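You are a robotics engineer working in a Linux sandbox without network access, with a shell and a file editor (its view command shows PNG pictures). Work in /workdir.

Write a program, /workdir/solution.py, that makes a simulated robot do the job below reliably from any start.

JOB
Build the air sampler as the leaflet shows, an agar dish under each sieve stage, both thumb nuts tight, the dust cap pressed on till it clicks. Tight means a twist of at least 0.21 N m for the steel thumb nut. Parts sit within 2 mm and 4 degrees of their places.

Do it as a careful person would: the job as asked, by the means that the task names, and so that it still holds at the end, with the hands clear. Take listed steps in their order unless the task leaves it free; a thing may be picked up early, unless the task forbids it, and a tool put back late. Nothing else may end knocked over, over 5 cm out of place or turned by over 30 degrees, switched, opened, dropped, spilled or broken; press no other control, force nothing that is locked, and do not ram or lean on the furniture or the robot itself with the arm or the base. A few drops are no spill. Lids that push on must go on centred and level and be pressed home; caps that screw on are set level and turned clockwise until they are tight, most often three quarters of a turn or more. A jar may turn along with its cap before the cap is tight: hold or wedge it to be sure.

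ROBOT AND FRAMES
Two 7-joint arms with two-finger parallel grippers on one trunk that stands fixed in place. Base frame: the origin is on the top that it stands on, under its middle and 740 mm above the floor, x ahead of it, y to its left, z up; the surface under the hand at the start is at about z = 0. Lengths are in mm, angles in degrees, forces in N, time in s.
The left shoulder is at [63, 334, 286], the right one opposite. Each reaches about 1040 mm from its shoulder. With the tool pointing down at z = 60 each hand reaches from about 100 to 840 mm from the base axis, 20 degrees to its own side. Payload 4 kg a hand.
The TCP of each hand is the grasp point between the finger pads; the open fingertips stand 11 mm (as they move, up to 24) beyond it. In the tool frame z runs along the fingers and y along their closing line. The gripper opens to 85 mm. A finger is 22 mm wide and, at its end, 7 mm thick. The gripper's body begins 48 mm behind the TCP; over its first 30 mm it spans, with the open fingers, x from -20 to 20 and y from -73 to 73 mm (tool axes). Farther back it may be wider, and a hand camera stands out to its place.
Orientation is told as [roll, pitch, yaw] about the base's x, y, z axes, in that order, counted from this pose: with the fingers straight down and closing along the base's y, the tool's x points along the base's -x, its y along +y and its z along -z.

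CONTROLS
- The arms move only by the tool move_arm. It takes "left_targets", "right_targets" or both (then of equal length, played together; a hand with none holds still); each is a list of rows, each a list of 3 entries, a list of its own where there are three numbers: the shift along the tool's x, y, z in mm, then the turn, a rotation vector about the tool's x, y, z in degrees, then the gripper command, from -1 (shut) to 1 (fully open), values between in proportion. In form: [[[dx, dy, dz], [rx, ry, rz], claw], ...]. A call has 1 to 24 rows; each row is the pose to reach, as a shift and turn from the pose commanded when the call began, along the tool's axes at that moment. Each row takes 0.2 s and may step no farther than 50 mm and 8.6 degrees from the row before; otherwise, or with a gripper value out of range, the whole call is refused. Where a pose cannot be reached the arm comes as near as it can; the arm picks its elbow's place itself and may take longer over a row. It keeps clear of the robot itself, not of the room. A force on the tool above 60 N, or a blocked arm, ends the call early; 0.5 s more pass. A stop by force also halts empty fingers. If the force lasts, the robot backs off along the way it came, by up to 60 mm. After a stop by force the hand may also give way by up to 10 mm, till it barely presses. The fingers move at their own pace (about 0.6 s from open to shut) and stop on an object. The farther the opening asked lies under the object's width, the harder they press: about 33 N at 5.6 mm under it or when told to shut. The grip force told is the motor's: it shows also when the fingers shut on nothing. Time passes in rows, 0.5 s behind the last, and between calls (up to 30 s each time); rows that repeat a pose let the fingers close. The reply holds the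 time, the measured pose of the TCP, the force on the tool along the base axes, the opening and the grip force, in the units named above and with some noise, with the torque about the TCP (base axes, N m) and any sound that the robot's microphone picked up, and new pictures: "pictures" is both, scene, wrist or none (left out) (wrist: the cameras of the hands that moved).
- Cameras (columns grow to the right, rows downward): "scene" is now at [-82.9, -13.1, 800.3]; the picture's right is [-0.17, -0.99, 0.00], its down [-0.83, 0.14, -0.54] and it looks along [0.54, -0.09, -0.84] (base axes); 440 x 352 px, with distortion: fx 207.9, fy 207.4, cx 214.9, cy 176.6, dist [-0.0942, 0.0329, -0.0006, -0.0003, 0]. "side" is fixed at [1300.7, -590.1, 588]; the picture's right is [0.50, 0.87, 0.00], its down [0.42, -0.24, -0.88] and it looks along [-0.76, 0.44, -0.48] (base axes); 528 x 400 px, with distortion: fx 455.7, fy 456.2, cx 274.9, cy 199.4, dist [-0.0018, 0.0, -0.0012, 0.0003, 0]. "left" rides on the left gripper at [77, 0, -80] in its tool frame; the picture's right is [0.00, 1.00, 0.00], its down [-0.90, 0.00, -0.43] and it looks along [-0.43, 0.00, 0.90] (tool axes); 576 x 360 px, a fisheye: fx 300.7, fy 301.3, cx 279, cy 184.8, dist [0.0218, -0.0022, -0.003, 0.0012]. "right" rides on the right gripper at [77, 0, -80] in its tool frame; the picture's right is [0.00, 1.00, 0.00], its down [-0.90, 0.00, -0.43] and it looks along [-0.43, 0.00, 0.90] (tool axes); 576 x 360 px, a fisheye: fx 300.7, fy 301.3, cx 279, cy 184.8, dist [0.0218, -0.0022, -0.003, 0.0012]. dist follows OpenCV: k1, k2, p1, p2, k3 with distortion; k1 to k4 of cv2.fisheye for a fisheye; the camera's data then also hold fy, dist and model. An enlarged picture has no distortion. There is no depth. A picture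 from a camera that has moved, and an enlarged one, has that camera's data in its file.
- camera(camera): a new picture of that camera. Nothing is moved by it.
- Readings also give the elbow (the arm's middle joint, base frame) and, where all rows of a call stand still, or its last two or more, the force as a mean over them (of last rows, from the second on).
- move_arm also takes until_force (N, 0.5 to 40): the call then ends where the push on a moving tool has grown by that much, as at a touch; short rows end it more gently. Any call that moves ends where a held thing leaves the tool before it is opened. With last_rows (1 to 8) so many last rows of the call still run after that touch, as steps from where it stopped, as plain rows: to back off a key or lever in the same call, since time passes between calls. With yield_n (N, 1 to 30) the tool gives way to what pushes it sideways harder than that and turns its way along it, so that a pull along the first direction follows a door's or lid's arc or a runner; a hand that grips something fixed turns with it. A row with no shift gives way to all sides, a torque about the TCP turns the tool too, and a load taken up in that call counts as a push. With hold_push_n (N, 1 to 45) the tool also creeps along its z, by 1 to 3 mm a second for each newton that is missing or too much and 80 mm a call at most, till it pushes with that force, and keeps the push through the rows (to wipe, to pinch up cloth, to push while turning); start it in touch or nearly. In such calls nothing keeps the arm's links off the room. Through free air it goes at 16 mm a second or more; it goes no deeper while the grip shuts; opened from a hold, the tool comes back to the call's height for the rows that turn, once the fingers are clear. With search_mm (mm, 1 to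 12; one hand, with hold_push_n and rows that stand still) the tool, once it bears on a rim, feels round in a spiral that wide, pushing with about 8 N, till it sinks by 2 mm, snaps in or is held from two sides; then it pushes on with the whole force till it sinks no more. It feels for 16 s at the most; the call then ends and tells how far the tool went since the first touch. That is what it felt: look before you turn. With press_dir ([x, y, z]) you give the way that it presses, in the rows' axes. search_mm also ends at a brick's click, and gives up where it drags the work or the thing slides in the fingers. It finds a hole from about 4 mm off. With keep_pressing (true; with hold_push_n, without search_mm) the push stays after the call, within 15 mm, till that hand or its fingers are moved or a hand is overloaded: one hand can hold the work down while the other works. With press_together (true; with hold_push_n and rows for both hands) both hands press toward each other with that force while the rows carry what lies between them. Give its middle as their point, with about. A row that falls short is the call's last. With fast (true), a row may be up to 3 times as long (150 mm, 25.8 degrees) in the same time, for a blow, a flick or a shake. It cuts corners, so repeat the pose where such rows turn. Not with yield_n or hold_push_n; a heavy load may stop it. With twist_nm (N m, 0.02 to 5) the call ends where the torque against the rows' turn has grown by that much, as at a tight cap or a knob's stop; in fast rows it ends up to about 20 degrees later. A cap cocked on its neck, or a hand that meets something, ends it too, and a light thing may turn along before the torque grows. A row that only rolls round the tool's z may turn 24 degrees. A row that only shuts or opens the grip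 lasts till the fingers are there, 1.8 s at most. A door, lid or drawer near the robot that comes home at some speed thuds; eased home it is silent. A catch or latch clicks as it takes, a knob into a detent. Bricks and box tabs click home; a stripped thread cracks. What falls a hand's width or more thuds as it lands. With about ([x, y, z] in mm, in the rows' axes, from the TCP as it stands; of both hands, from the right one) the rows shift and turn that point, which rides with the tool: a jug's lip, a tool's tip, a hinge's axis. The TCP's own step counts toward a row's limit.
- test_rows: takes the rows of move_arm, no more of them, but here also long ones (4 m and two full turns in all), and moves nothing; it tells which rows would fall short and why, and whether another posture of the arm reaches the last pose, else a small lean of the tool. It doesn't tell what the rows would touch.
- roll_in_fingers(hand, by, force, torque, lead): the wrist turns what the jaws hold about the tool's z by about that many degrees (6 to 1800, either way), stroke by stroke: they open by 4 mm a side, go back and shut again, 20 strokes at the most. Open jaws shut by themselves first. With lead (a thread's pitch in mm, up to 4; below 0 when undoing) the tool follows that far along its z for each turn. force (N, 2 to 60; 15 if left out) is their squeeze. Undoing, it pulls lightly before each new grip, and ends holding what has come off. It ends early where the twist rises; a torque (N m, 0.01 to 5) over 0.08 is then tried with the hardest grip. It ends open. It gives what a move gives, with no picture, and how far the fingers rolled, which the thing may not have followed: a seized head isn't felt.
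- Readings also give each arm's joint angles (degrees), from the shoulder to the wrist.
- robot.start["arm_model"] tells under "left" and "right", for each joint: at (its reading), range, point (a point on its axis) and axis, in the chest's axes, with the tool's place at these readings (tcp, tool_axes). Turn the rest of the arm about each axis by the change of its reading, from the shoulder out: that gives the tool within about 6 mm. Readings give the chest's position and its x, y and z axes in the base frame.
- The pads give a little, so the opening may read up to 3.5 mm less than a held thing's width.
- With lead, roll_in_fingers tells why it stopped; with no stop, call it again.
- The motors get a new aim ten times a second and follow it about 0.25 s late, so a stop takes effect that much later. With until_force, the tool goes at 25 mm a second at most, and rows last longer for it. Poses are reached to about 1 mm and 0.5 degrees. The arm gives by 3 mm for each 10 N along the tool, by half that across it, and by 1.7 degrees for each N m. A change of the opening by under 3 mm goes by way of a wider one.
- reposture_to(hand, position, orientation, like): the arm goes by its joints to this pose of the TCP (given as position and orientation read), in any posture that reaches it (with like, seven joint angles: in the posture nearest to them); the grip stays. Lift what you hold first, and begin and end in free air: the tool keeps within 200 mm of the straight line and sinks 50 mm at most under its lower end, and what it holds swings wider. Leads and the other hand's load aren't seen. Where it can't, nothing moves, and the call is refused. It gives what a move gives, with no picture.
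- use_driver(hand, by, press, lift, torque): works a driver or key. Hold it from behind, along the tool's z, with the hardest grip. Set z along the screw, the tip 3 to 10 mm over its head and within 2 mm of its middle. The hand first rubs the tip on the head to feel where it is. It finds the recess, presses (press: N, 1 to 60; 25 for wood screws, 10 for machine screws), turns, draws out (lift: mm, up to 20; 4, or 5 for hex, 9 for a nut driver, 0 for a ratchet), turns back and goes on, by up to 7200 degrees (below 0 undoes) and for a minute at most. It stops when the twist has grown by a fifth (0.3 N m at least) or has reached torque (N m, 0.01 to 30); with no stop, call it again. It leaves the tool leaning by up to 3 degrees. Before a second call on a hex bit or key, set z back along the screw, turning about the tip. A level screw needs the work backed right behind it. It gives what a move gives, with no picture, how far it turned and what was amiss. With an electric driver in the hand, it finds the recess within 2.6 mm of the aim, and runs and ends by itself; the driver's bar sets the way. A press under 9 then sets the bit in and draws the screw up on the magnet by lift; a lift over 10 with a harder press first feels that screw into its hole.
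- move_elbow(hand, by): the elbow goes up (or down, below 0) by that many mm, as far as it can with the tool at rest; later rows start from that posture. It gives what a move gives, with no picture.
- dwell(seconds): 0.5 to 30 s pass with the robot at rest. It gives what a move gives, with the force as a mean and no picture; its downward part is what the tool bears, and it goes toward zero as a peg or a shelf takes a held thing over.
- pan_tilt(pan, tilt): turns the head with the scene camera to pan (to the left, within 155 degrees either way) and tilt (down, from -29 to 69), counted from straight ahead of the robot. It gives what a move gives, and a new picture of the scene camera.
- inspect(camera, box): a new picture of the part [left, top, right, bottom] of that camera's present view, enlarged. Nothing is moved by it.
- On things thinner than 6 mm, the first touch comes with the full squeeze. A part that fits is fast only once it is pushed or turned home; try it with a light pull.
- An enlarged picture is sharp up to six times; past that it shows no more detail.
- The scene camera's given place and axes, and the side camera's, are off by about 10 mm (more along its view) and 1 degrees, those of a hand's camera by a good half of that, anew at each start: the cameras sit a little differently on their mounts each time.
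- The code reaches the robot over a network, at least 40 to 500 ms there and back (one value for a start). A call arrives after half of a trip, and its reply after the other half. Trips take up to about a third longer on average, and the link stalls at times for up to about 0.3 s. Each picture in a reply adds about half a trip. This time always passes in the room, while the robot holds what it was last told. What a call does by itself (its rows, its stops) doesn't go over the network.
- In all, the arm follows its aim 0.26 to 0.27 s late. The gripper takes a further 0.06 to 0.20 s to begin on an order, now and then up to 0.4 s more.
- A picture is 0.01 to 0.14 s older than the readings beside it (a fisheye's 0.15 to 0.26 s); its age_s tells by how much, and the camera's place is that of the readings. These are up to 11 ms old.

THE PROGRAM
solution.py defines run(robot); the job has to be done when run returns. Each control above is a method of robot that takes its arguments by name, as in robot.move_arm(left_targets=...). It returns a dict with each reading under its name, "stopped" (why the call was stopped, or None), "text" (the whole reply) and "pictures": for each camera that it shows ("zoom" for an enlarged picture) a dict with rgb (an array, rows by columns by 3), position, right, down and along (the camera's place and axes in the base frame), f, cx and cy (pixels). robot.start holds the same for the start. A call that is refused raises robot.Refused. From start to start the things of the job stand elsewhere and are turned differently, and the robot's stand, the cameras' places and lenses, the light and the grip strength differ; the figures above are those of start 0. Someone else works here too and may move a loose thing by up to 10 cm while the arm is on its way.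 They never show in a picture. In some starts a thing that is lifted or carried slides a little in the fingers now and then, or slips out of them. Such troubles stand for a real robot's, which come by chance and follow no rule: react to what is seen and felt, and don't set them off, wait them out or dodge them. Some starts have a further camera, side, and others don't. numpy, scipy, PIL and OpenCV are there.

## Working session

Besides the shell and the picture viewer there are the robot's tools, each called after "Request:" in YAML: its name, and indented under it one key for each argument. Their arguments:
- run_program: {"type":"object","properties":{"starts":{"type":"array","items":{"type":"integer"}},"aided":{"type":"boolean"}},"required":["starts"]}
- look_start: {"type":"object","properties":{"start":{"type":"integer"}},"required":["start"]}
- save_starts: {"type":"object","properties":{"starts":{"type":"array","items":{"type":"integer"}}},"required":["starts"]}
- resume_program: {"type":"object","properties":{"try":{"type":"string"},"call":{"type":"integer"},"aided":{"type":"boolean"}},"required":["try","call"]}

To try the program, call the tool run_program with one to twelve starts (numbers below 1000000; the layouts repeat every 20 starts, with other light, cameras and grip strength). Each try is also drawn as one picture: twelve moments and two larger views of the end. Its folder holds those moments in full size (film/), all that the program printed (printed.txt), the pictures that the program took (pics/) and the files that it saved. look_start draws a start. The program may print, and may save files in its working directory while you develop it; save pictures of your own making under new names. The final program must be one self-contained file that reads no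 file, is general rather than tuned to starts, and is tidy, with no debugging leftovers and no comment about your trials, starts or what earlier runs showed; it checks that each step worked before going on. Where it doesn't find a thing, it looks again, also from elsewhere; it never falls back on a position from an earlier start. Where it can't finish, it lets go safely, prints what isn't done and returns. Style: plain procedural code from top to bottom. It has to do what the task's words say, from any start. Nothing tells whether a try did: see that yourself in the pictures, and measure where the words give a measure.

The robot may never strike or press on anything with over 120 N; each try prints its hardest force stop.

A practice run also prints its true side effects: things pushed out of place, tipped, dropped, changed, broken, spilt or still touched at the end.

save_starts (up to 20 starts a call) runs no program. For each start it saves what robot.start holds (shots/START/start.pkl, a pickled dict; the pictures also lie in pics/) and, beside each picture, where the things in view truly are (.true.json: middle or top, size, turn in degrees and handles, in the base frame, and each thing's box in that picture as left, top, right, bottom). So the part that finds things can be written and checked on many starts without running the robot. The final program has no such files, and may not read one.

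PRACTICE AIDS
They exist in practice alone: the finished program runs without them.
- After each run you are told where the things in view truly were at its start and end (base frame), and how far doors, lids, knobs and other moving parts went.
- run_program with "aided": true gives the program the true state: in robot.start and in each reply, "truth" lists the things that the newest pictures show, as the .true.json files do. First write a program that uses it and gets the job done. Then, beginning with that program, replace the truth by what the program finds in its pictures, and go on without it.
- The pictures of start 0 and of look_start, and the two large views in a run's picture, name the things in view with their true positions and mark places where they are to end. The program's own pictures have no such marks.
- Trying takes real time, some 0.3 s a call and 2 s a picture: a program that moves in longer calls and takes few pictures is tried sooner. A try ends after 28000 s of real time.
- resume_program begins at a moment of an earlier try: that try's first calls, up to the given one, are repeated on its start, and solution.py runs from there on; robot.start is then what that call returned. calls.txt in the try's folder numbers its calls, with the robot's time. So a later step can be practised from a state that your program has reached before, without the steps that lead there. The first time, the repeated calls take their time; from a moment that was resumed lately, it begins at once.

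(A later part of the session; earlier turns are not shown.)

```bash
cd /workdir/dev; cat src/30_move.py
```

```text
# ---------------------------------------------------------------- moving

def note(reply):
    S.reading.update({key: value for key, value in reply.items() if key != "pictures"})
    S.clicked = S.clicked or any(sound in str(reply.get("heard")) for sound in ("snap", "click"))
    return reply


def measured(hand):
    """The TCP and the tool's axes as last read."""
    turn = Rotation.from_euler("xyz", S.reading[hand + "_orientation"], degrees=True)
    return np.array(S.reading[hand + "_position"], float), turn.as_matrix() @ TOOL_DOWN


def measured_pose(hand):
    position, axes = measured(hand)
    heading = bearing(axes[:, 1]) + 90
    lean = np.degrees(np.arctan2(axes[:, 2] @ compass(heading), -axes[2, 2]))
    return np.r_[position, heading, lean]


def take_aim_from_reading(hand):
    """After a stop the commanded pose is unknown: the measured one stands in for it."""
    S.aim[hand], S.aim_axes[hand], S.rests[hand] = measured_pose(hand), measured(hand)[1], 1


def trim_aim(hand):
    """The arm comes to rest a little beside its commanded pose, so one reading only nudges the estimate of it."""
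    S.rests[hand] = min(S.rests[hand] + 1, 5)
    position, axes = measured(hand)
    S.aim[hand][:3] += (position - S.aim[hand][:3]) / S.rests[hand]
    S.aim_axes[hand] = S.aim_axes[hand] @ rotation(turn_between(S.aim_axes[hand], axes) / S.rests[hand])


def arrived(hand):
    position, axes = measured(hand)
    return np.linalg.norm(position - S.aim[hand][:3]) < 6 and np.linalg.norm(turn_between(axes, S.aim_axes[hand])) < 4


def hold_as_placed(hand, part, place):
    position, axes = measured(hand)
    S.held[hand] = SimpleNamespace(part=part, origin=(place[:3] - position) @ axes, axes=axes.T @ place_axes(place))


def held_place(hand):
    held, (position, axes) = S.held[hand], measured(hand)
    turned = axes @ held.axes
    upright = turned[:, 2]
    return np.r_[position + axes @ held.origin, bearing(turned[:, 0]), np.degrees(np.arcsin([-upright[1], upright[0]]))]


def check_hold(hand, reply, way):
    """Should the held part have left the fingers, notes where: some rows back on the way that the hand came."""
    if S.held[hand] is None:
        return
    part, width = S.held[hand].part, reply[hand + "_gripper_width"]
    if width < 0.7 * KINDS[part.kind].width:
        way = np.array(way)[:, :3] - measured(hand)[0]
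        part.place = held_place(hand) + np.r_[way[max(np.linalg.norm(way, axis=1).argmin() - 3, 0)], 0.0, 0.0, 0.0]
        S.held[hand], S.stray = None, part
        raise Setback(f"the {part.name} has slipped out of the fingers")
    if part.kind == "stage" and width < KINDS["stage"].width - 6 and S.held[hand].origin[2] < fingertip(width) + 15:
        S.held[hand].origin[2] = fingertip(width) + 22
        raise Setback(f"the {part.name} stage has slid down and hangs by its rim")


def follow(hand, poses, opening=None, **options):
    """Plays the poses as rows. Gives the last reply; a stop leaves the remaining rows out."""
    if opening is not None:
        S.opening[hand] = float(np.clip(opening, 0, 85))
    poses, way, claw = list(poses), [S.aim[hand], *poses], S.opening[hand] / 42.5 - 1
    while True:
        rows, origin, axes = [], S.aim[hand][:3], S.aim_axes[hand]
        while poses and len(rows) < 24:
            turn = turn_between(axes, tool_axes(poses[0]))
            if np.linalg.norm(turn) > 160:
                break
            S.aim[hand] = np.array(poses.pop(0))
            rows.append([(axes.T @ (S.aim[hand][:3] - origin)).tolist(), turn.tolist(), claw])
        S.aim_axes[hand] = tool_axes(S.aim[hand])
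        reply = note(S.robot.move_arm(**{hand + "_targets": rows}, **options))
        if reply["stopped"]:
            take_aim_from_reading(hand)
        check_hold(hand, reply, way)
        if reply["stopped"] or not poses or not arrived(hand):
            return reply


def paced(curve, speed=45.0):
    """Rows along a finely sampled curve of poses, easing in and out."""
    steps = np.diff(curve, axis=0)
    effort = np.maximum(np.linalg.norm(steps[:, :3], axis=1) / speed, np.hypot(steps[:, 3], steps[:, 4]) / 7.8)
    length = np.r_[0, np.cumsum(effort + 1e-9)]
    pace = np.ones(int(np.ceil(length[-1])) + 1)
    pace[[0, -1]] = 0.5
    marks = np.cumsum(pace) / pace.sum() * length[-1]
    return np.stack([np.interp(marks, length, values) for values in curve.T], -1)


def line(start, end, speed=45.0):
    end = np.r_[end[:3], start[3] + wrap(end[3] - start[3]), end[4]]
    return paced(np.linspace(start, end, 2), speed)


def sweep(hand, poses, opening=None):
    """Plays poses that are expected to touch nothing, and comes to rest."""
    reply = follow(hand, list(poses) + [poses[-1]], opening)
    if reply["stopped"]:
        raise Setback(f"the {hand} arm was stopped: {reply['stopped']}")
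    if not arrived(hand):
        take_aim_from_reading(hand)
        raise Setback(f"the {hand} hand fell short of its goal")
    trim_aim(hand)


def glide(hand, pose, opening=None, speed=45.0):
    sweep(hand, line(S.aim[hand], pose, speed), opening)


def settle(hand, pose, within=0.5):
    """Goes to a pose exactly. The joints stick, and a dwindling circle round the pose frees them."""
    glide(hand, pose, speed=10.0)
    circle = np.c_[np.linspace(2.2, 0, 13)[:, None] * compass(np.arange(13) * 90.0), np.zeros((13, 2))]
    for _ in range(4):
        if np.linalg.norm(measured(hand)[0][:2] - pose[:2]) < within:
            break
        sweep(hand, pose + circle)


def feel_along(hand, pose, force, speed=5.0):
    """Straight to a pose, ending early at a touch. Tells whether it touched."""
    speed = max(speed, np.linalg.norm(pose[:3] - S.aim[hand][:3]) / 22)
    return bool(follow(hand, line(S.aim[hand], pose, speed), until_force=force)["stopped"])


def set_fingers(hand, opening):
    return follow(hand, [S.aim[hand]] * 3, opening)


def routes(hand, goal):
    """Ways to the goal that rise, swing about the shoulder and sink; the short, low ones first."""
    start, end = to_polar(hand, S.aim[hand]), to_polar(hand, goal)
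    floor = max(start[2], end[2])
    heights = [floor] + [z for z in (110, 150, 200, 240, 280, 330, 390) if abs(z - floor) > 15 and z > min(start[2], end[2])]
    options = []
    for height in heights:
        first, last = np.r_[start[:2], height, start[3:]], np.r_[end[:2], height, end[3:]]
        vias = [[], [np.r_[first[:3], last[3:]]], [np.r_[last[:3], first[3:]]],
                [np.r_[first[:3], 0, first[4]], np.r_[last[:3], 0, last[4]]]]
        for radius in (170, 270, 420, 560):
            vias.append([np.r_[radius, (first[1:] + last[1:]) / 2]])
            for heading in (first[3], last[3], 0.0):
                vias.append([np.r_[radius, first[1:3], heading, first[4]], np.r_[radius, last[1:3], heading, last[4]]])
        ways = [(0, [first, *via, last]) for via in vias] + [(60, [first]), (60, [last])]
        for handicap, corners in ways:
            corners = [start, *corners, end]
            legs = [paced(from_polar(hand, np.linspace(a, b, 16)))
                    for a, b in zip(corners, corners[1:]) if np.abs(a - b).max() > 1e-6]
            path = np.vstack(legs + [goal])
            options.append((len(path) + handicap + 0.04 * height + 60 * (height < floor), path))
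    return [path for _, path in sorted(options, key=lambda option: option[0])]


def plan_route(hand, goal, opening, skip=()):
    things, held = obstacles(hand, skip), S.held[hand]
    ends = np.array([S.aim[hand], goal])
    end_gaps = clearance(hand, ends, opening, things, held)
    for path in routes(hand, goal):
        from_ends = np.linalg.norm(path[:, None, :2] - ends[:, :2], axis=2)
        turned = np.abs(wrap(path[:, None, 3] - ends[:, 3]))
        wanted = np.minimum(22.0, (end_gaps - 3 + 0.1 * from_ends + 0.2 * turned).min(1))
        if not (posture(hand, path).passable | (np.linalg.norm(path[:, :3] - ends[0, :3], axis=1) + turned[:, 0] < 20)).all():
            continue
        between = (path[1:] + path[:-1]) / 2
        between[:, 3] = path[:-1, 3] + wrap(np.diff(path[:, 3])) / 2
        checks = [(path[::3], wanted[::3]), (path, wanted), (between, np.minimum(wanted[1:], wanted[:-1]))]
        if all((clearance(hand, poses, opening, things, held) >= least).all() for poses, least in checks):
            return path
    return None


def reposture(hand, pose):
    """Goes to a pose by the joints, with the elbow up."""
    orientation = Rotation.from_matrix(tool_axes(pose) @ TOOL_DOWN).as_euler("xyz", degrees=True)
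    reply = note(S.robot.reposture_to(hand=hand, position=pose[:3].tolist(), orientation=orientation.tolist(),
                                      like=posture(hand, pose).joints.tolist()))
    S.aim[hand], S.aim_axes[hand], S.rests[hand] = np.array(pose), tool_axes(pose), 5
    if reply["stopped"]:
        take_aim_from_reading(hand)
        raise Setback(f"the {hand} arm was stopped: {reply['stopped']}")


def raise_elbow(hand):
    """The arm lets its elbow drift sideways; the planning counts on it being up."""
    wanted = posture(hand, S.aim[hand]).elbow
    if np.linalg.norm(wanted - S.reading[hand + "_elbow"]) > 110:
        note(S.robot.move_elbow(hand=hand, by=float(max(wanted[2] - S.reading[hand + "_elbow"][2], 10.0))))


def travel(hand, goal, opening=None, skip=()):
    """Takes the hand to a pose round all that is known to be in the way."""
    if opening is None:
        opening = S.opening[hand]
    held = S.held[hand]
    width = KINDS[held.part.kind].width if held else max(opening, S.opening[hand])
    path = plan_route(hand, goal, width, skip)
    if path is None:
        raise Blocked(f"no clear way for the {hand} hand")
    sweep(hand, path, opening)
    raise_elbow(hand)


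def park(hand):
    if np.linalg.norm(S.aim[hand][:3] - rest_pose(hand)[:3]) > 5:
        travel(hand, rest_pose(hand))


def viewpoints(hand, target, ranges, leans=(-15, 0, 12, 25, 40, 55)):
    """Poses that have the target near the middle of the hand camera's picture."""
    grid = np.stack(np.meshgrid(np.arange(0.0, 360, 15), leans, ranges), -1).reshape(-1, 3)
    poses = np.c_[np.zeros((len(grid), 3)), grid[:, :2]]
    slant = np.radians(grid[:, 1:2] - CAMERA_PITCH + 4)
    sight = compass(grid[:, 0]) * np.sin(slant) - UP[:3] * np.cos(slant)
    poses[:, :3] = target[:3] - grid[:, 2:] * sight - tool_axes(poses) @ CAMERA_IN_TOOL
    arm = posture(hand, poses)
    keep = arm.good & (arm.turned < 135) & (np.abs(arm.joints[:, 5]) < 100)
    return poses[keep], np.degrees(np.abs(slant[keep, 0])), grid[keep, 2]


def go_and_view(hand, target, ranges, heading=None, lean=0.0):
    """Moves to a clear viewpoint of the target: a steep one near by, or the nearest to a heading and lean."""
    poses, slants, spans = viewpoints(hand, target, ranges)
    if not len(poses):
        return False
    here = to_polar(hand, S.aim[hand])
    turns = np.array([abs(to_polar(hand, pose)[3] - here[3]) for pose in poses])
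    costs = slants + 0.08 * spans + 0.1 * turns + 0.03 * np.linalg.norm(poses[:, :3] - S.aim[hand][:3], axis=1)
    if heading is not None:
        costs = np.abs(wrap(poses[:, 3] - heading)) + 0.7 * np.abs(poses[:, 4] - lean) + 0.2 * spans
    things, tries = obstacles(hand), 0
    for pose in poses[np.argsort(costs)]:
        if clearance(hand, pose[None], 85.0, things)[0] < 24:
            continue
        try:
            travel(hand, pose, 85.0)
            return True
        except Setback:
            tries += 1
            if tries == 4:
                break
    return False
```

```bash
cd /workdir/dev; cat src/40_see.py
```

```text
# ---------------------------------------------------------------- pictures

def enlarge(camera, box):
    """A pinhole picture of a part of a camera's view."""
    picture = S.robot.inspect(camera=camera, box=[int(value) for value in box])["pictures"]["zoom"]
    left, _, right = np.linalg.svd(np.array([picture["right"], picture["down"], picture["along"]], float).T)
    return SimpleNamespace(camera=camera, rgb=np.asarray(picture["rgb"], np.float32), f=picture["f"],
                           position=np.array(picture["position"], float), axes=left @ right,
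                           middle=np.array([picture["cx"], picture["cy"]]))


def zoom(hand, target, radius):
    """An enlarged picture of what lies within the radius round the target."""
    lens = S.lens[hand]
    position, axes = measured(hand)
    looking = axes @ rotation([0, -CAMERA_PITCH, 0]) @ rotation([0, 0, 90])
    raw = SimpleNamespace(camera=hand, position=position + axes @ CAMERA_IN_TOOL, axes=looking, f=1.0, middle=0.0)
    slope = project(raw, target[:3])
    steepness = max(np.linalg.norm(slope), 1e-6)
    middle = np.array([lens["cx"], lens["cy"]]) + lens["f"] * np.arctan(steepness) * slope / steepness
    half = max(36.0, lens["f"] * np.arctan(radius / np.linalg.norm(target[:3] - raw.position)))
    size = np.array(lens["rgb"].shape[1::-1])
    low, high = np.clip(middle - half, 0, size), np.clip(middle + half, 0, size)
    if (high - low).min() < 24:
        raise Setback(f"the {hand} camera does not face its target")
    view = enlarge(hand, (*low, *high))
    view.tool, view.opening = (position, axes), S.reading[hand + "_gripper_width"]
    return view


def eye(view, mount=None):
    """The camera's place, corrected for how it sits on its mount."""
    return view.position + view.axes @ (S.mount[view.camera] if mount is None else mount)[:3]


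def project(view, points, mount=None):
    """Pixels of points. A mount holds the camera's shift, its turn and its lens's error in percent."""
    mount = S.mount[view.camera] if mount is None else mount
    local = (points - eye(view, mount)) @ (view.axes @ rotation(mount[3:6]))
    slope = local[..., :2] / np.maximum(local[..., 2:], 1.0)
    steepness = np.linalg.norm(slope, axis=-1, keepdims=True) + 1e-9
    angle = np.minimum(np.arctan(steepness) * (1 + mount[6] / 100), 1.5)
    return view.middle + view.f * slope * np.tan(angle) / steepness


def inside(view, pixels, margin=2.0):
    return ((pixels >= margin) & (pixels < np.array(view.rgb.shape[1::-1]) - 1 - margin)).all(-1)


def sample(image, pixels):
    spots = pixels.reshape(-1, pixels.shape[-2] if pixels.ndim > 1 else 1, 2).astype(np.float32)
    values = cv2.remap(image, spots, None, cv2.INTER_LINEAR, borderMode=cv2.BORDER_REPLICATE)
    return values.reshape(*pixels.shape[:-1], -1)


def pixels_per_mm(view, point):
    return view.f / ((point[:3] - view.position) @ view.axes[:, 2])


def top_view(view, image, centre, half, step):
    """The level plane through the centre as seen in the image, and which of it is in view."""
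    ticks = np.arange(-half, half + step / 2, step)
    xs, ys = np.meshgrid(centre[0] + ticks[::8], centre[1] + ticks[::8])
    coarse = project(view, np.stack([xs, ys, np.full_like(xs, centre[2])], -1)).astype(np.float32)
    shrink = np.array([[0.125, 0, 0], [0, 0.125, 0]])
    pixels = cv2.warpAffine(coarse, shrink, (len(ticks),) * 2, flags=cv2.INTER_LINEAR | cv2.WARP_INVERSE_MAP,
                            borderValue=(-1e4, -1e4))
    return cv2.remap(image, pixels, None, cv2.INTER_LINEAR, borderMode=cv2.BORDER_REPLICATE), inside(view, pixels)


def edge_field(image, faint):
    """Edges as doubled-angle vectors, of about length 1 where they are clear, whatever their sign."""
    gx, gy = (cv2.Sobel(image, cv2.CV_32F, *order, scale=0.125) for order in ((1, 0), (0, 1)))
    xx, yy, xy = (gx * gx).mean(-1), (gy * gy).mean(-1), (gx * gy).mean(-1)
    around = cv2.dilate(xx + yy, np.ones((3, 3)))
    return np.stack([xx - yy, 2 * xy], -1) / (around + faint ** 2)[..., None]


def hue_and_saturation(view, rgb):
    """With the light's colour taken out; the bench, which fills most of a picture, is bluish grey."""
    light = np.median(view.rgb[::8, ::8].reshape(-1, 3), axis=0) / BENCH_TINT
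    hue, saturation = [], []
    for colour in (rgb / (light / light.max()), rgb):
        hsv = cv2.cvtColor(colour.astype(np.float32).reshape(-1, 1, 3), cv2.COLOR_RGB2HSV).reshape(rgb.shape)
        hue.append(hsv[..., 0])
        saturation.append(hsv[..., 1])
    return hue[0], np.minimum(*saturation)


# ---------------------------------------------------------------- outlines of the things

def ring(radius, z, weight=1.0, centre=(0.0, 0.0), gap=1.5):
    """A circular edge as rows of point, tangent and weight."""
    out = compass(np.linspace(0, 360, max(int(2 * np.pi * radius / gap), 32), endpoint=False))
    return np.c_[[*centre, z] + radius * out, np.cross(UP[:3], out), np.full(len(out), weight)]


def rectangle(half_length, half_width, z, gap=2.0):
    """A level rectangle; its short sides weigh as much as its long ones."""
    corners = np.array([[1, 1, 0], [-1, 1, 0], [-1, -1, 0], [1, -1, 0]]) * [half_length, half_width, 0] + [0, 0, z]
    sides = []
    for start, end in zip(corners, np.roll(corners, -1, 0)):
        length = np.linalg.norm(end - start)
        points = np.linspace(start, end, int(length / gap))[1:-1]
        sides.append(np.c_[points, np.tile(np.r_[(end - start) / length, 2 * half_width / length], (len(points), 1))])
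    return np.vstack(sides)


def outline_of(kind):
    rings = [ring(*corner) for corner in PROFILES.get(kind, []) if corner[2]]
    if kind == "yoke":
        rings = [ring(9.0, 10.0, 0.5)] + [ring(5.0, 10.0, 0.3, (x, 0)) for x in (-ROD_OFFSET, ROD_OFFSET)]
    return np.vstack(rings + ([rectangle(*OBLONGS[kind])] if kind in OBLONGS else []))


OUTLINES = {kind: outline_of(kind) for kind in (*PROFILES, *OBLONGS)}


def placed(points, place):
    return place[:3] + points @ place_axes(place).T


def behind_fingers(view, points):
    position, axes = view.tool
    rays = (points + np.linspace(0, 0.9, 19)[:, None, None] * (eye(view) - points) - position) @ axes
    beside = np.abs(rays[..., 1]) - view.opening / 2
    return ((np.abs(rays[..., 0]) < 13) & (beside > -1) & (beside < 18) & (rays[..., 2] < fingertip(view.opening) + 1)).any(0)


def facing(view, kind, place):
    """The rows of the outline that the thing itself does not hide from the view."""
    outline = OUTLINES[kind]
    if kind not in PROFILES:
        return outline
    sight = (eye(view) - place[:3]) @ place_axes(place) - outline[:, :3]
    sight /= np.linalg.norm(sight, axis=1, keepdims=True)
    rays = outline[:, :3] + np.r_[0.5:8:0.5, 8:50:2][:, None, None] * sight
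    radii, heights, _ = np.array(PROFILES[kind]).T
    surface = np.interp(np.hypot(rays[..., 0], rays[..., 1]), np.minimum.accumulate(radii[::-1])[::-1], heights)
    return outline[(rays[..., 2] > surface - 0.05).all(0)]


def outline_in(view, kind, place):
    """The outline as the view shows it: points in the thing's frame, pixels, normals, weights and the share in view."""
    outline = facing(view, kind, place)
    points = placed(outline[:, :3], place)
    pixels = project(view, points)
    along = project(view, placed(outline[:, :3] + 0.1 * outline[:, 3:6], place)) - pixels
    normals = along[:, ::-1] * [1, -1] / (np.linalg.norm(along, axis=1, keepdims=True) + 1e-9)
    shown = inside(view, pixels) & ~behind_fingers(view, points)
    return SimpleNamespace(points=outline[shown, :3], pixels=pixels[shown], normals=normals[shown],
                           weights=outline[shown, 6], share=outline[shown, 6].sum() / max(outline[:, 6].sum(), 1))


def agreement(view, seen, pixels, scale):
    """How well the picture's edges at these pixels run along the outline's, point by point."""
    blur = 0.6 if scale < 3 else 0.9
    fields = view.__dict__.setdefault("edges", {})
    if blur not in fields:
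        fields[blur] = edge_field(cv2.GaussianBlur(view.rgb, (0, 0), blur), FAINT_EDGE / (0.4 + blur))
    x, y = seen.normals.T
    return (sample(fields[blur], pixels) * np.c_[x * x - y * y, 2 * x * y]).sum(-1)


def support(view, kind, place):
    """How well the picture's edges bear out a thing at a place, from 0 to about 1."""
    seen, scale = outline_in(view, kind, place), pixels_per_mm(view, place)
    if seen.share < 0.5:
        return 0.0
    slack = np.array([-1, 0, 1])[:, None, None] * max(0.2 * scale, 1.0)
    return np.average(agreement(view, seen, seen.pixels + slack * seen.normals, scale).max(0), weights=seen.weights) * np.sqrt(seen.share)


def best_of(view, kind, place, changes):
    """Tries all these changes of the place, and gives the place that the picture's edges bear out best."""
    seen = outline_in(view, kind, place)
    if seen.share < 0.3:
        return place
    pick = slice(None, None, 1 + len(seen.points) // 300)
    seen = SimpleNamespace(**{name: getattr(seen, name)[pick] for name in ("points", "pixels", "normals", "weights")})
    slopes = np.array([project(view, placed(seen.points, place + step)) - seen.pixels for step in np.eye(6)], np.float32)
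    scores = [agreement(view, seen, seen.pixels + np.tensordot(batch, slopes, 1), pixels_per_mm(view, place)) @ seen.weights
              for batch in np.array_split(changes.astype(np.float32), 1 + len(changes) // 2000)]
    return place + changes[np.argmax(np.concatenate(scores))]


def changes_along(*ways):
    """All combinations of steps along the ways, each given as a direction, a reach and a step."""
    ticks = np.meshgrid(*[np.arange(-round(reach / step), round(reach / step) + 1) * step for _, reach, step in ways])
    return np.stack(ticks, -1).reshape(-1, len(ways)) @ np.array([direction for direction, _, _ in ways])


def edge_matches(view, kind, place, window):
    """For the outline's points, the nearest clear edge within the window (mm) along their normals."""
    seen, scale = outline_in(view, kind, place), pixels_per_mm(view, place)
    seen.view, normals = view, seen.normals
    if len(normals) < 8:
        return seen
    offsets = np.arange(-8, 9) * max(window * scale, 2.0) / 7
    smooth = cv2.GaussianBlur(view.rgb, (0, 0), max(0.6, 0.1 * scale))
    spots = seen.pixels[:, None] + offsets[:, None] * normals[:, None]
    aside = 0.25 * scale * (normals[:, ::-1] * [1, -1])[:, None]
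    rise = sum(sample(smooth, spots + step * aside + 0.5 * normals[:, None])
               - sample(smooth, spots + step * aside - 0.5 * normals[:, None]) for step in (-1, 0, 1)) / 3
    strength = np.sqrt((rise ** 2).mean(-1)) * scale
    before, middle, after = strength[:, :-2], strength[:, 1:-1], strength[:, 2:]
    merit = (middle > before) * (middle >= after) * np.sqrt(middle) * np.exp(-1.5 * (offsets[1:-1] / offsets[-2]) ** 2)
    rows, best = np.arange(len(normals)), merit.argmax(1)
    before, middle, after = before[rows, best], middle[rows, best], after[rows, best]
    shift = offsets[best + 1] + 0.5 * (offsets[1] - offsets[0]) * (after - before) / np.maximum(2 * middle - before - after, 1e-6)
    seen.pixels = seen.pixels + (merit[rows, best] > 0)[:, None] * shift[:, None] * normals
    seen.weights = (merit[rows, best] > 0) * np.sqrt(seen.weights) * middle / np.hypot(middle, 4 * FAINT_EDGE) / scale
    return seen


def misfit(match, place, mount=None):
    """How far the outline lies from its matched edges, in mm, eased for strays and scaled for least squares."""
    gaps = ((project(match.view, placed(match.points, place), mount) - match.pixels) * match.normals).sum(1)
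    gaps = gaps * match.weights / EDGE_ERROR
    return np.sign(gaps) * np.sqrt(np.log1p(gaps ** 2) * 40 / max(len(gaps), 40))


def refine(views, kind, place, spread, windows):
    """The place that best fits the edges in the views. The spread tells how far each figure may stray."""
    expected, spread = place, np.array(spread, float)
    free = spread > 0
    place = np.array(place, float)
    for window in windows:
        matches = [edge_matches(view, kind, place, window) for view in views]

        def residuals(values):
            place[free] = values
            return np.concatenate([misfit(match, place) for match in matches] + [(values - expected[free]) / spread[free]])

        place[free] = least_squares(residuals, place[free], method="lm", max_nfev=80).x
    return place


def towards_eye(view, place):
    """The change of a place that raises it by 1 mm and leaves it where it is in the picture."""
    sight = eye(view) - place[:3]
    return np.r_[sight / sight[2], 0.0, 0.0, 0.0]


def tipping(kind, axis):
    """The change of a place that tips it by one degree about a level axis through its top."""
    return np.r_[np.cross(KINDS[kind].height * UP[:3], np.radians(axis)), 0.0, axis[:2]]


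def fit(view, kind, place, reach, rise=0.0, turn=0.0, tip=None):
    """The place of a thing that may be off by so much sideways, in height, in yaw, and tipped as given."""
    scale = pixels_per_mm(view, place)
    step, size = max(0.25, 1.0 / scale), np.abs(OUTLINES[kind][:, 0]).max()
    depth_step = 1.5 * step * (eye(view)[2] - place[2]) / size
    for share, coarseness in ((1.0, 1.4), (0.2, 1.0)):
        ways = [(ALONG_X, max(share * reach, 3 * step), coarseness * step), (ALONG_Y, max(share * reach, 3 * step), coarseness * step)]
        if rise:
            ways.append((towards_eye(view, place), max(share * rise, depth_step / 2), coarseness * depth_step / 2))
        if turn:
            ways.append((ABOUT_Z, share * turn, np.degrees(coarseness * step / size)))
        if tip is not None:
            ways.append((tip, 15.0 * share, np.degrees(2 * coarseness * step / size)))
        place = best_of(view, kind, place, changes_along(*ways))
    spread = np.array([1.0, 1.0, 2.0 * (rise > 0), 1.0 * (turn > 0)] + [2.0 * (tip is not None)] * 2)
    return refine([view], kind, place, spread * max(1.0, 6 / scale), (1.8 * step, 1.4 * step))


def fit_freely(view, other, kind, place):
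    """The place of a thing that may be tipped any way: the other view tells how far it is from the first."""
    step, size = max(0.4, 1.0 / pixels_per_mm(view, place)), np.abs(OUTLINES[kind][:, 0]).max()
    spread = (2, 2, 4, 2.0 * (kind in OBLONGS), 5, 5)
    for reach, rise, tip in ((1.6, 16, 16), (0.8, 4, 6)):
        sideways = [(ALONG_X, reach, step), (ALONG_Y, reach, step)]
        tips = [(tipping(kind, axis), tip, np.degrees(1.5 * reach / size)) for axis in np.eye(3)[:2]]
        place = best_of(view, kind, place, changes_along(*sideways, *tips))
        place = best_of(other, kind, place, changes_along(*sideways, (towards_eye(view, place), rise, 1.0)))
        place = refine([view, other], kind, place, spread, (3 * step, 1.5 * step))
    return place


# ---------------------------------------------------------------- finding things

def likely_places(view, kind, centre, half, count):
    """The places near the centre where the edges on the thing's top fit best, by trying them all."""
    oblong = kind in OBLONGS
    outline = rectangle(*OBLONGS[kind], 1.0) if oblong else np.vstack([ring(*circle, gap=0.5) for circle in TOP_RINGS[kind]])
    step = max(1.5, half / 150) if oblong else max(0.5, half / 320)
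    reach = int(np.linalg.norm(outline[:, :2], axis=1).max() / step) + 3
    size = 8 * step * np.ceil((half + (110 if oblong else 30)) / step / 8)
    fields = view.__dict__.setdefault("planes", {})
    for z in np.unique(outline[:, 2].round()):
        if (z, size, *centre[:3]) not in fields:
            smooth = cv2.GaussianBlur(view.rgb, (0, 0), max(0.3, 0.5 * step * pixels_per_mm(view, centre)))
            image, seen = top_view(view, smooth, centre[:3] + [0, 0, z], size, step)
            fields[z, size, *centre[:3]] = edge_field(image, FAINT_EDGE * min(step, 1.0)) * seen[..., None]
    yaws, totals = np.arange(0, 180, 2.5) if oblong else [0.0], []
    for yaw in yaws:
        turned, total = rotation([0, 0, yaw]), 0.0
        cells = np.round(outline[:, :3] @ turned.T / step).astype(int) + reach
        doubled = 2 * np.radians(bearing(outline[:, 3:6]) + yaw + 90)
        for z in np.unique(outline[:, 2].round()):
            level = outline[:, 2].round() == z
            for layer, wave in enumerate((np.cos, np.sin)):
                kernel = np.zeros((2 * reach + 1,) * 2)
                np.add.at(kernel, (cells[level, 1], cells[level, 0]), (wave(doubled) * outline[:, 6])[level] / outline[:, 6].sum())
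                total = total + cv2.filter2D(fields[z, size, *centre[:3]][..., layer], -1, kernel)
        totals.append(cv2.GaussianBlur(total, (0, 0), 0.7))
    total, best = np.max(totals, 0), np.argmax(totals, 0)
    peaks = np.argwhere((total == cv2.dilate(total, np.ones((int(15 / step),) * 2))) & (total > 0.1))
    peaks = [(i, j) for i, j in peaks[np.argsort(-total[tuple(peaks.T)])] if np.abs(np.array([i, j]) * step - size).max() <= half]
    return [place_at(centre[0] + j * step - size, centre[1] + i * step - size, centre[2], yaws[best[i, j]])
            for i, j in peaks[:count]]


def colour_at(view, place, radius, z):
    """The median colour on a circle round the thing's axis."""
    return np.median(sample(view.rgb, project(view, placed(ring(radius, z)[:, :3], place))), axis=0)


def name_by_looks(view, kind, place):
    """The name of the thing, if its colours suit the kind."""
    if kind == "stage":
        hue, saturation = hue_and_saturation(view, colour_at(view, place, 20.7, 26))
        name = min(STAGE_HUES, key=lambda colour: abs(wrap(hue - STAGE_HUES[colour])))
        return name if saturation > 0.22 else None
    radius, z = {"dish": (11, 10), "cone": (22, 20), "yoke": (13, 10), "nut": (9, 15), "cap": (8, 16)}[kind]
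    face, bench = colour_at(view, place, radius, z), np.median(view.rgb[::8, ::8])
    hue, saturation = hue_and_saturation(view, face)
    if kind == "dish":
        rimmed = place[2] == 0 and hue_and_saturation(view, colour_at(view, place, 22, 13))[1] > 0.7 * saturation
        suits = saturation > 0.12 and 20 < hue < 75 and not rimmed
    elif kind == "yoke":
        suits = face.mean() < 0.75 * bench
    elif kind == "cap":
        suits = saturation < 0.15 and min(face.mean(), colour_at(view, place, 2, z).mean()) > 1.1 * bench
    else:
        suits = max(saturation, hue_and_saturation(view, colour_at(view, place, *TOP_RINGS[kind][0]))[1]) < 0.3
    return kind if suits else None


def sightings(view, kind, centre, half, count=8):
    """The things of one kind that the view shows near the centre."""
    found = []
    for place in likely_places(view, kind, centre, half, count):
        name = name_by_looks(view, kind, place)
        if name is not None:
            if kind in OBLONGS:
                place = refine([view], kind, place, (2, 2, 0, 2, 0, 0), (2.5, 1.5))
            found.append(SimpleNamespace(kind=kind, name=name, place=place, view=view, score=support(view, kind, place)))
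    return found


def leaflet_in(view):
    """How well the leaflet's coloured drawings fit the view at best, and the middle of its lower edge there."""
    step, half, slope = 6.0, 1056.0, np.radians(LEAFLET_SLOPE)
    hue, saturation = hue_and_saturation(view, view.rgb)
    paper = np.clip(5 * (view.rgb[..., 0] / np.percentile(view.rgb[..., 0], 35) - 1.25), 0, 1) * (saturation < 0.25)
    layers = []
    for colour, _, up in LEAFLET_SPOTS:
        ink = np.exp(-(wrap(hue - STAGE_HUES[colour]) / (25 if colour in COLOURS[:2] else 14)) ** 2)
        ink = ink * np.clip(5 * saturation - 1.2, 0, 1)
        image, seen = top_view(view, np.dstack([ink, paper]).astype(np.float32), UP[:3] * up * np.sin(slope), half, step)
        ink, around = (cv2.GaussianBlur(image[..., i] * seen, (0, 0), blur / step) for i, blur in enumerate((12, 25)))
        layers.append(np.sqrt(np.minimum(ink, 0.4)) * np.minimum(3 * around, 1))
    best = (0.0, None)
    for yaw in np.arange(0, 360, 2.5):
        total = 0.0
        for layer, (_, along, up) in zip(layers, LEAFLET_SPOTS):
            dx, dy, _ = (along * compass(yaw) + up * np.cos(slope) * compass(yaw + 90)) / step
            total = total + cv2.warpAffine(layer, np.array([[1, 0, -dx], [0, 1, -dy]]), layer.shape) / len(layers)
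        _, score, _, (i, j) = cv2.minMaxLoc(total)
        if score > best[0]:
            best = (score, place_at(i * step - half, j * step - half, yaw=yaw))
    return best
```

```bash
cd /workdir/dev; cat src/50_stock.py
```

```text
# ---------------------------------------------------------------- taking stock

def use(hand):
    """Gets the other arm out of this one's way."""
    for other in HANDS:
        if other != hand:
            park(other)


def hidden(view, point, things):
    sight = eye(view) - point
    ray = point + np.arange(2.0, min(np.linalg.norm(sight) - 60, 300), 4.0)[:, None] * sight / np.linalg.norm(sight)
    return distances(ray, np.array(things)).min() < 0


def top_of(thing):
    return placed(UP[:3] * KINDS[thing.kind].height, thing.place)


def loose_parts():
    return [part for part in S.parts if not part.fitted]


def on_bench(part):
    return part.place[2] == 0


def overlap(one, other):
    """Whether two things would stand in one another."""
    return any(distances(top_of(a)[None] * [1, 1, 0], np.array(part_obstacles(b))).min() < 0.6 * KINDS[a.kind].radius
               for a, b in ((one, other), (other, one)))


def parts_in(view, centre, half):
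    """The parts that the view shows on the bench; of two claims on one spot the stronger stands."""
    fixed = obstacles(view.camera, loose_parts())
    claims = [seen for kind in KINDS for seen in sightings(view, kind, centre, half, 3 if kind == "yoke" else 7)
              if seen.score > KINDS[kind].least and not hidden(view, top_of(seen), fixed)]
    kept = []
    for seen in sorted(claims, key=lambda claim: KINDS[claim.kind].least - claim.score):
        if not any(overlap(seen, other) or hidden(view, top_of(seen), part_obstacles(other))
                   or hidden(view, top_of(other), part_obstacles(seen)) for other in kept):
            kept.append(seen)
    return kept


def take_stock(hand, centre, radius):
    """Takes a picture round the centre and brings the list of loose parts up to date with it.

    Only a close picture can tell that a part is gone, or overrule a clearer sighting.
    """
    centre = np.r_[centre[:2], 0.0]
    view = zoom(hand, centre, radius)
    close, unseen = radius < 160, loose_parts()
    for seen in parts_in(view, centre, radius):
        rivals = [part for part in loose_parts() if overlap(part, seen)]
        unseen = [part for part in unseen if not overlap(part, seen)]
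        if close or all(part.score < seen.score for part in rivals):
            for part in rivals:
                forget(part)
            part = next((part for part in rivals if part.kind == seen.kind), SimpleNamespace(fitted=False, failures=0))
            part.kind, part.name, part.place, part.score = seen.kind, seen.name, seen.place, seen.score
            S.parts.append(part)
            S.bench.append(part.place[:2])
    for part in unseen if close else []:
        top = top_of(part)
        in_view = (np.abs(top - centre)[:2].max() < radius - 5 and inside(view, project(view, top), 50)
                   and not behind_fingers(view, top[None])[0] and not hidden(view, top, obstacles(hand, [part])))
        if in_view and support(view, part.kind, part.place) < 0.7 * KINDS[part.kind].least:
            forget(part)


def known(part):
    return any(other is part for other in S.parts)


def forget(part):
    S.parts = [other for other in S.parts if other is not part]


def lose_track(part):
    """Has the next recovery look for the part round where it was last."""
    forget(part)
    S.stray = part


def missing():
    names = [part.name for part in S.parts + [held.part for held in S.held.values() if held]]
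    return [name for name in sorted(set(STEPS)) if names.count(name) < STEPS.count(name)]


def bench_spots(hand, around, shift=0.0):
    """The middles of the pictures that cover this hand's side of the bench, the nearest first."""
    spots = [np.array([x + shift, SIDE[hand] * (y + shift), 0.0]) for x in (40, 360, 680, 980) for y in (90, 400)]
    return sorted(spots, key=lambda spot: np.linalg.norm(spot[:2] - around[:2]))


def find_leaflet():
    height, width = np.shape(S.lens["scene"]["rgb"])[:2]
    best = (0.0, None)
    for pan, tilt in ((0, 69), (0, 45), (50, 60), (-50, 60), (140, 69), (-140, 69)):
        note(S.robot.pan_tilt(pan=pan, tilt=tilt))
        best = max(best, leaflet_in(enlarge("scene", (0, 0, width, height))), key=lambda found: found[0])
        if best[0] > 0.25:
            break
    if best[0] < 0.15:
        raise Setback("the leaflet is nowhere to be seen")
    S.leaflet = best[1]


def look_closer_at_leaflet(hand):
    middle = S.leaflet[:3] + 80 * compass(S.leaflet[3] + 90) + 160 * UP[:3]
    if np.linalg.norm(middle - S.base[:3]) < 420 and middle[0] > 0 and go_and_view(hand, middle, (380, 460)):
        score, place = leaflet_in(zoom(hand, middle, 260))
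        if score > 0.25 and np.linalg.norm(place[:2] - S.leaflet[:2]) < 60:
            S.leaflet = place


def base_in(view, centre, half):
    """The base's place as this view alone tells it, or None."""
    def fitted_base(place):
        changes = changes_along((ALONG_X, 7, 1), (ALONG_Y, 7, 1), (towards_eye(view, place), 24, 3), (ABOUT_Z, 1.5, 0.75))
        return refine([view], "base", best_of(view, "base", place, changes), (3, 3, 8, 1, 1, 1), (2.5, 1.5, 1.0))

    for place in likely_places(view, "base", centre, half, 3):
        if not hidden(view, place[:3], leaflet_obstacles()):
            place = fitted_base(fitted_base(place))
            if support(view, "base", place) > 0.63:
                return place
    return None


def find_base():
    for shift in (0.0, -150.0):
        for hand in reversed(HANDS):
            use(hand)
            for spot in bench_spots(hand, np.array([380.0, 0.0]), shift):
                if go_and_view(hand, spot, (480, 600, 720)):
                    place = base_in(zoom(hand, spot, 300), spot, 300)
                    if place is not None:
                        S.base = place_at(*place[:2], yaw=place[3])
                        return
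    raise Setback("the sampler's base is nowhere to be seen")


def adjust_camera(hand, matches):
    """Solves for the camera's mount and the base's place from the edges matched in several views."""
    expected = np.r_[np.zeros(7), S.base[:2], 0.0, S.base[3]]
    spread = np.array([8, 8, 8, 1, 1, 1, 0.3, 30, 30, 0.05, 5])

    def residuals(values):
        gaps = [misfit(match, place_at(*values[7:]), values[:7]) for match in matches]
        return np.concatenate(gaps + [(values - expected) / spread])

    def rough(values):
        return np.sign(residuals(values)) * np.sqrt(np.expm1(np.minimum(residuals(values) ** 2, 50)))

    values = np.r_[S.mount[hand], S.base[:4]]
    for function in (rough, residuals):
        values = least_squares(function, values, x_scale=spread, max_nfev=40).x
    S.mount[hand], S.base = values[:7], place_at(*values[7:])


def calibrate(hand):
    """Finds how the hand's camera sits on its mount, by looking at the base from several sides."""
    outward, views, matches = bearing(S.base[:3] - SHOULDER[hand]), [], []
    for turn, lean, aside, span in ((-115, 0, 0, 330), (-40, 25, 120, 400), (-40, 25, -120, 400),
                                    (20, 0, 0, 330), (50, 40, 0, 400), (115, 0, 0, 330)):
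        target = S.base[:3] + aside * compass(outward + turn + 90)
        if go_and_view(hand, target, (span, span + 70, span + 140), outward + turn, lean):
            view = zoom(hand, S.base, 135)
            place = base_in(view, S.base, 35)
            if place is not None:
                place[3] = S.base[3] + wrap(2 * (place[3] - S.base[3])) / 2
                views.append(view)
                matches.append(edge_matches(view, "base", place, 1.0))
    if len(views) < 4:
        raise Setback(f"the {hand} camera does not see the base from enough sides")
    adjust_camera(hand, matches)
    for window in (2.5, 1.2):
        S.calibration[hand] = [edge_matches(view, "base", S.base, window) for view in views]
        adjust_camera(hand, S.calibration[hand])


def calibrate_close_up(hand):
    """Adds views of the base's ring from where the parts will be held."""
    matches = S.calibration[hand]
    for heading in building_headings(hand)[::-1]:
        travel(hand, np.r_[S.base[:2], 72.0, heading, 0.0], 66.0)
        view = zoom(hand, S.base[:3] + (SEAT_Z + SPIGOT) * UP[:3], 42)
        place = fit(view, "seat", S.base, 5.0, 6.0)
        if support(view, "seat", place) > 0.4:
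            matches.append(edge_matches(view, "seat", place, 0.4))
    adjust_camera(hand, matches)


def search(hand, shift=0.0):
    """Looks over the hand's side of the bench until no part is missing."""
    use(hand)
    if hand not in S.calibration:
        base = S.base
        try:
            calibrate(hand)
        finally:
            S.base = base
    for spot in bench_spots(hand, S.base, shift):
        if missing() and go_and_view(hand, spot, (450, 560, 700)):
            take_stock(hand, spot, 290)


def search_everywhere(name=None):
    """Searches with both hands, and again from elsewhere, until the named part (or every part) is known."""
    for shift in (0.0, -160.0, 80.0):
        for hand in sorted(HANDS, key=lambda hand: hand != S.builder):
            if missing() if name is None else name in missing():
                try:
                    search(hand, shift)
                except Setback as setback:
                    print(setback)


def search_near(hand, place):
    """Looks for a missing part round the place where it was last, closely at first."""
    spot = np.r_[place[:2], 0.0]
    for radius, ranges in ((150, (260, 320, 380)), (290, (450, 560, 700))):
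        if missing() and go_and_view(hand, spot, ranges):
            take_stock(hand, spot, radius)


def fallen_in(views, part, reach):
    """The place of a fallen part in two views: at any height below where it was last, upright or a little tipped."""
    kind, things = KINDS[part.kind], obstacles(views[0].camera, [part])
    twins = [other.place for other in S.parts if other.name == part.name]

    def plausible(view, place):
        under, top = distances(np.array([place[:3], placed(kind.height * UP[:3], place)]), things).min(1)
        borne = min(place[2], under - max(kind.radius, kind.half_length)) < 6
        new = all(np.linalg.norm(place[:3] - twin[:3]) > 18 for twin in twins)
        return borne and top > -2 and place[2] > -4 and new and name_by_looks(view, part.kind, place) == part.name

    places = []
    for view, other in (views, views[::-1]):
        claims = [place for z in np.arange(0.1, part.place[2] + 8, 8)
                  for place in likely_places(view, part.kind, np.r_[part.place[:2], z], reach, 3) if plausible(view, place)]
        claims.sort(key=lambda place: -support(view, part.kind, place))
        places += [fit_freely(view, other, part.kind, place) for place in claims[:4]]
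    scores = [plausible(views[0], place) * np.mean([support(view, part.kind, place) for view in views]) for place in places]
    return places[np.argmax(scores)] if max(scores, default=0) > kind.least + 0.05 else None


def find_stray():
    """Looks from two sides for the part that has fallen: right under where it was, lower down, then farther afield."""
    part = S.stray
    hand = min(S.calibration, key=lambda hand: np.linalg.norm(S.aim[hand][:3] - part.place[:3]))
    outward, size = bearing(part.place[:3] - SHOULDER[hand]), max(KINDS[part.kind].half_length, 30.0)
    use(hand)
    for z in sorted({max(part.place[2] - 25, 0.0), 0.0}, reverse=True):
        spot = np.r_[part.place[:2], z]
        views = [zoom(hand, spot, 70 + size) for turn in (-65, 65)
                 if go_and_view(hand, spot, (240, 290, 350), outward + turn)]
        place = fallen_in(views, part, 80.0) if len(views) == 2 else None
        if place is not None:
            flat = place[2] < 2.5 and np.hypot(*place[4:]) < 4
            part.place, S.stray = place_at(*place[:2], yaw=place[3]) if flat else place, None
            S.parts.append(part)
            return
    S.stray = None
    search_near(hand, part.place)
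```

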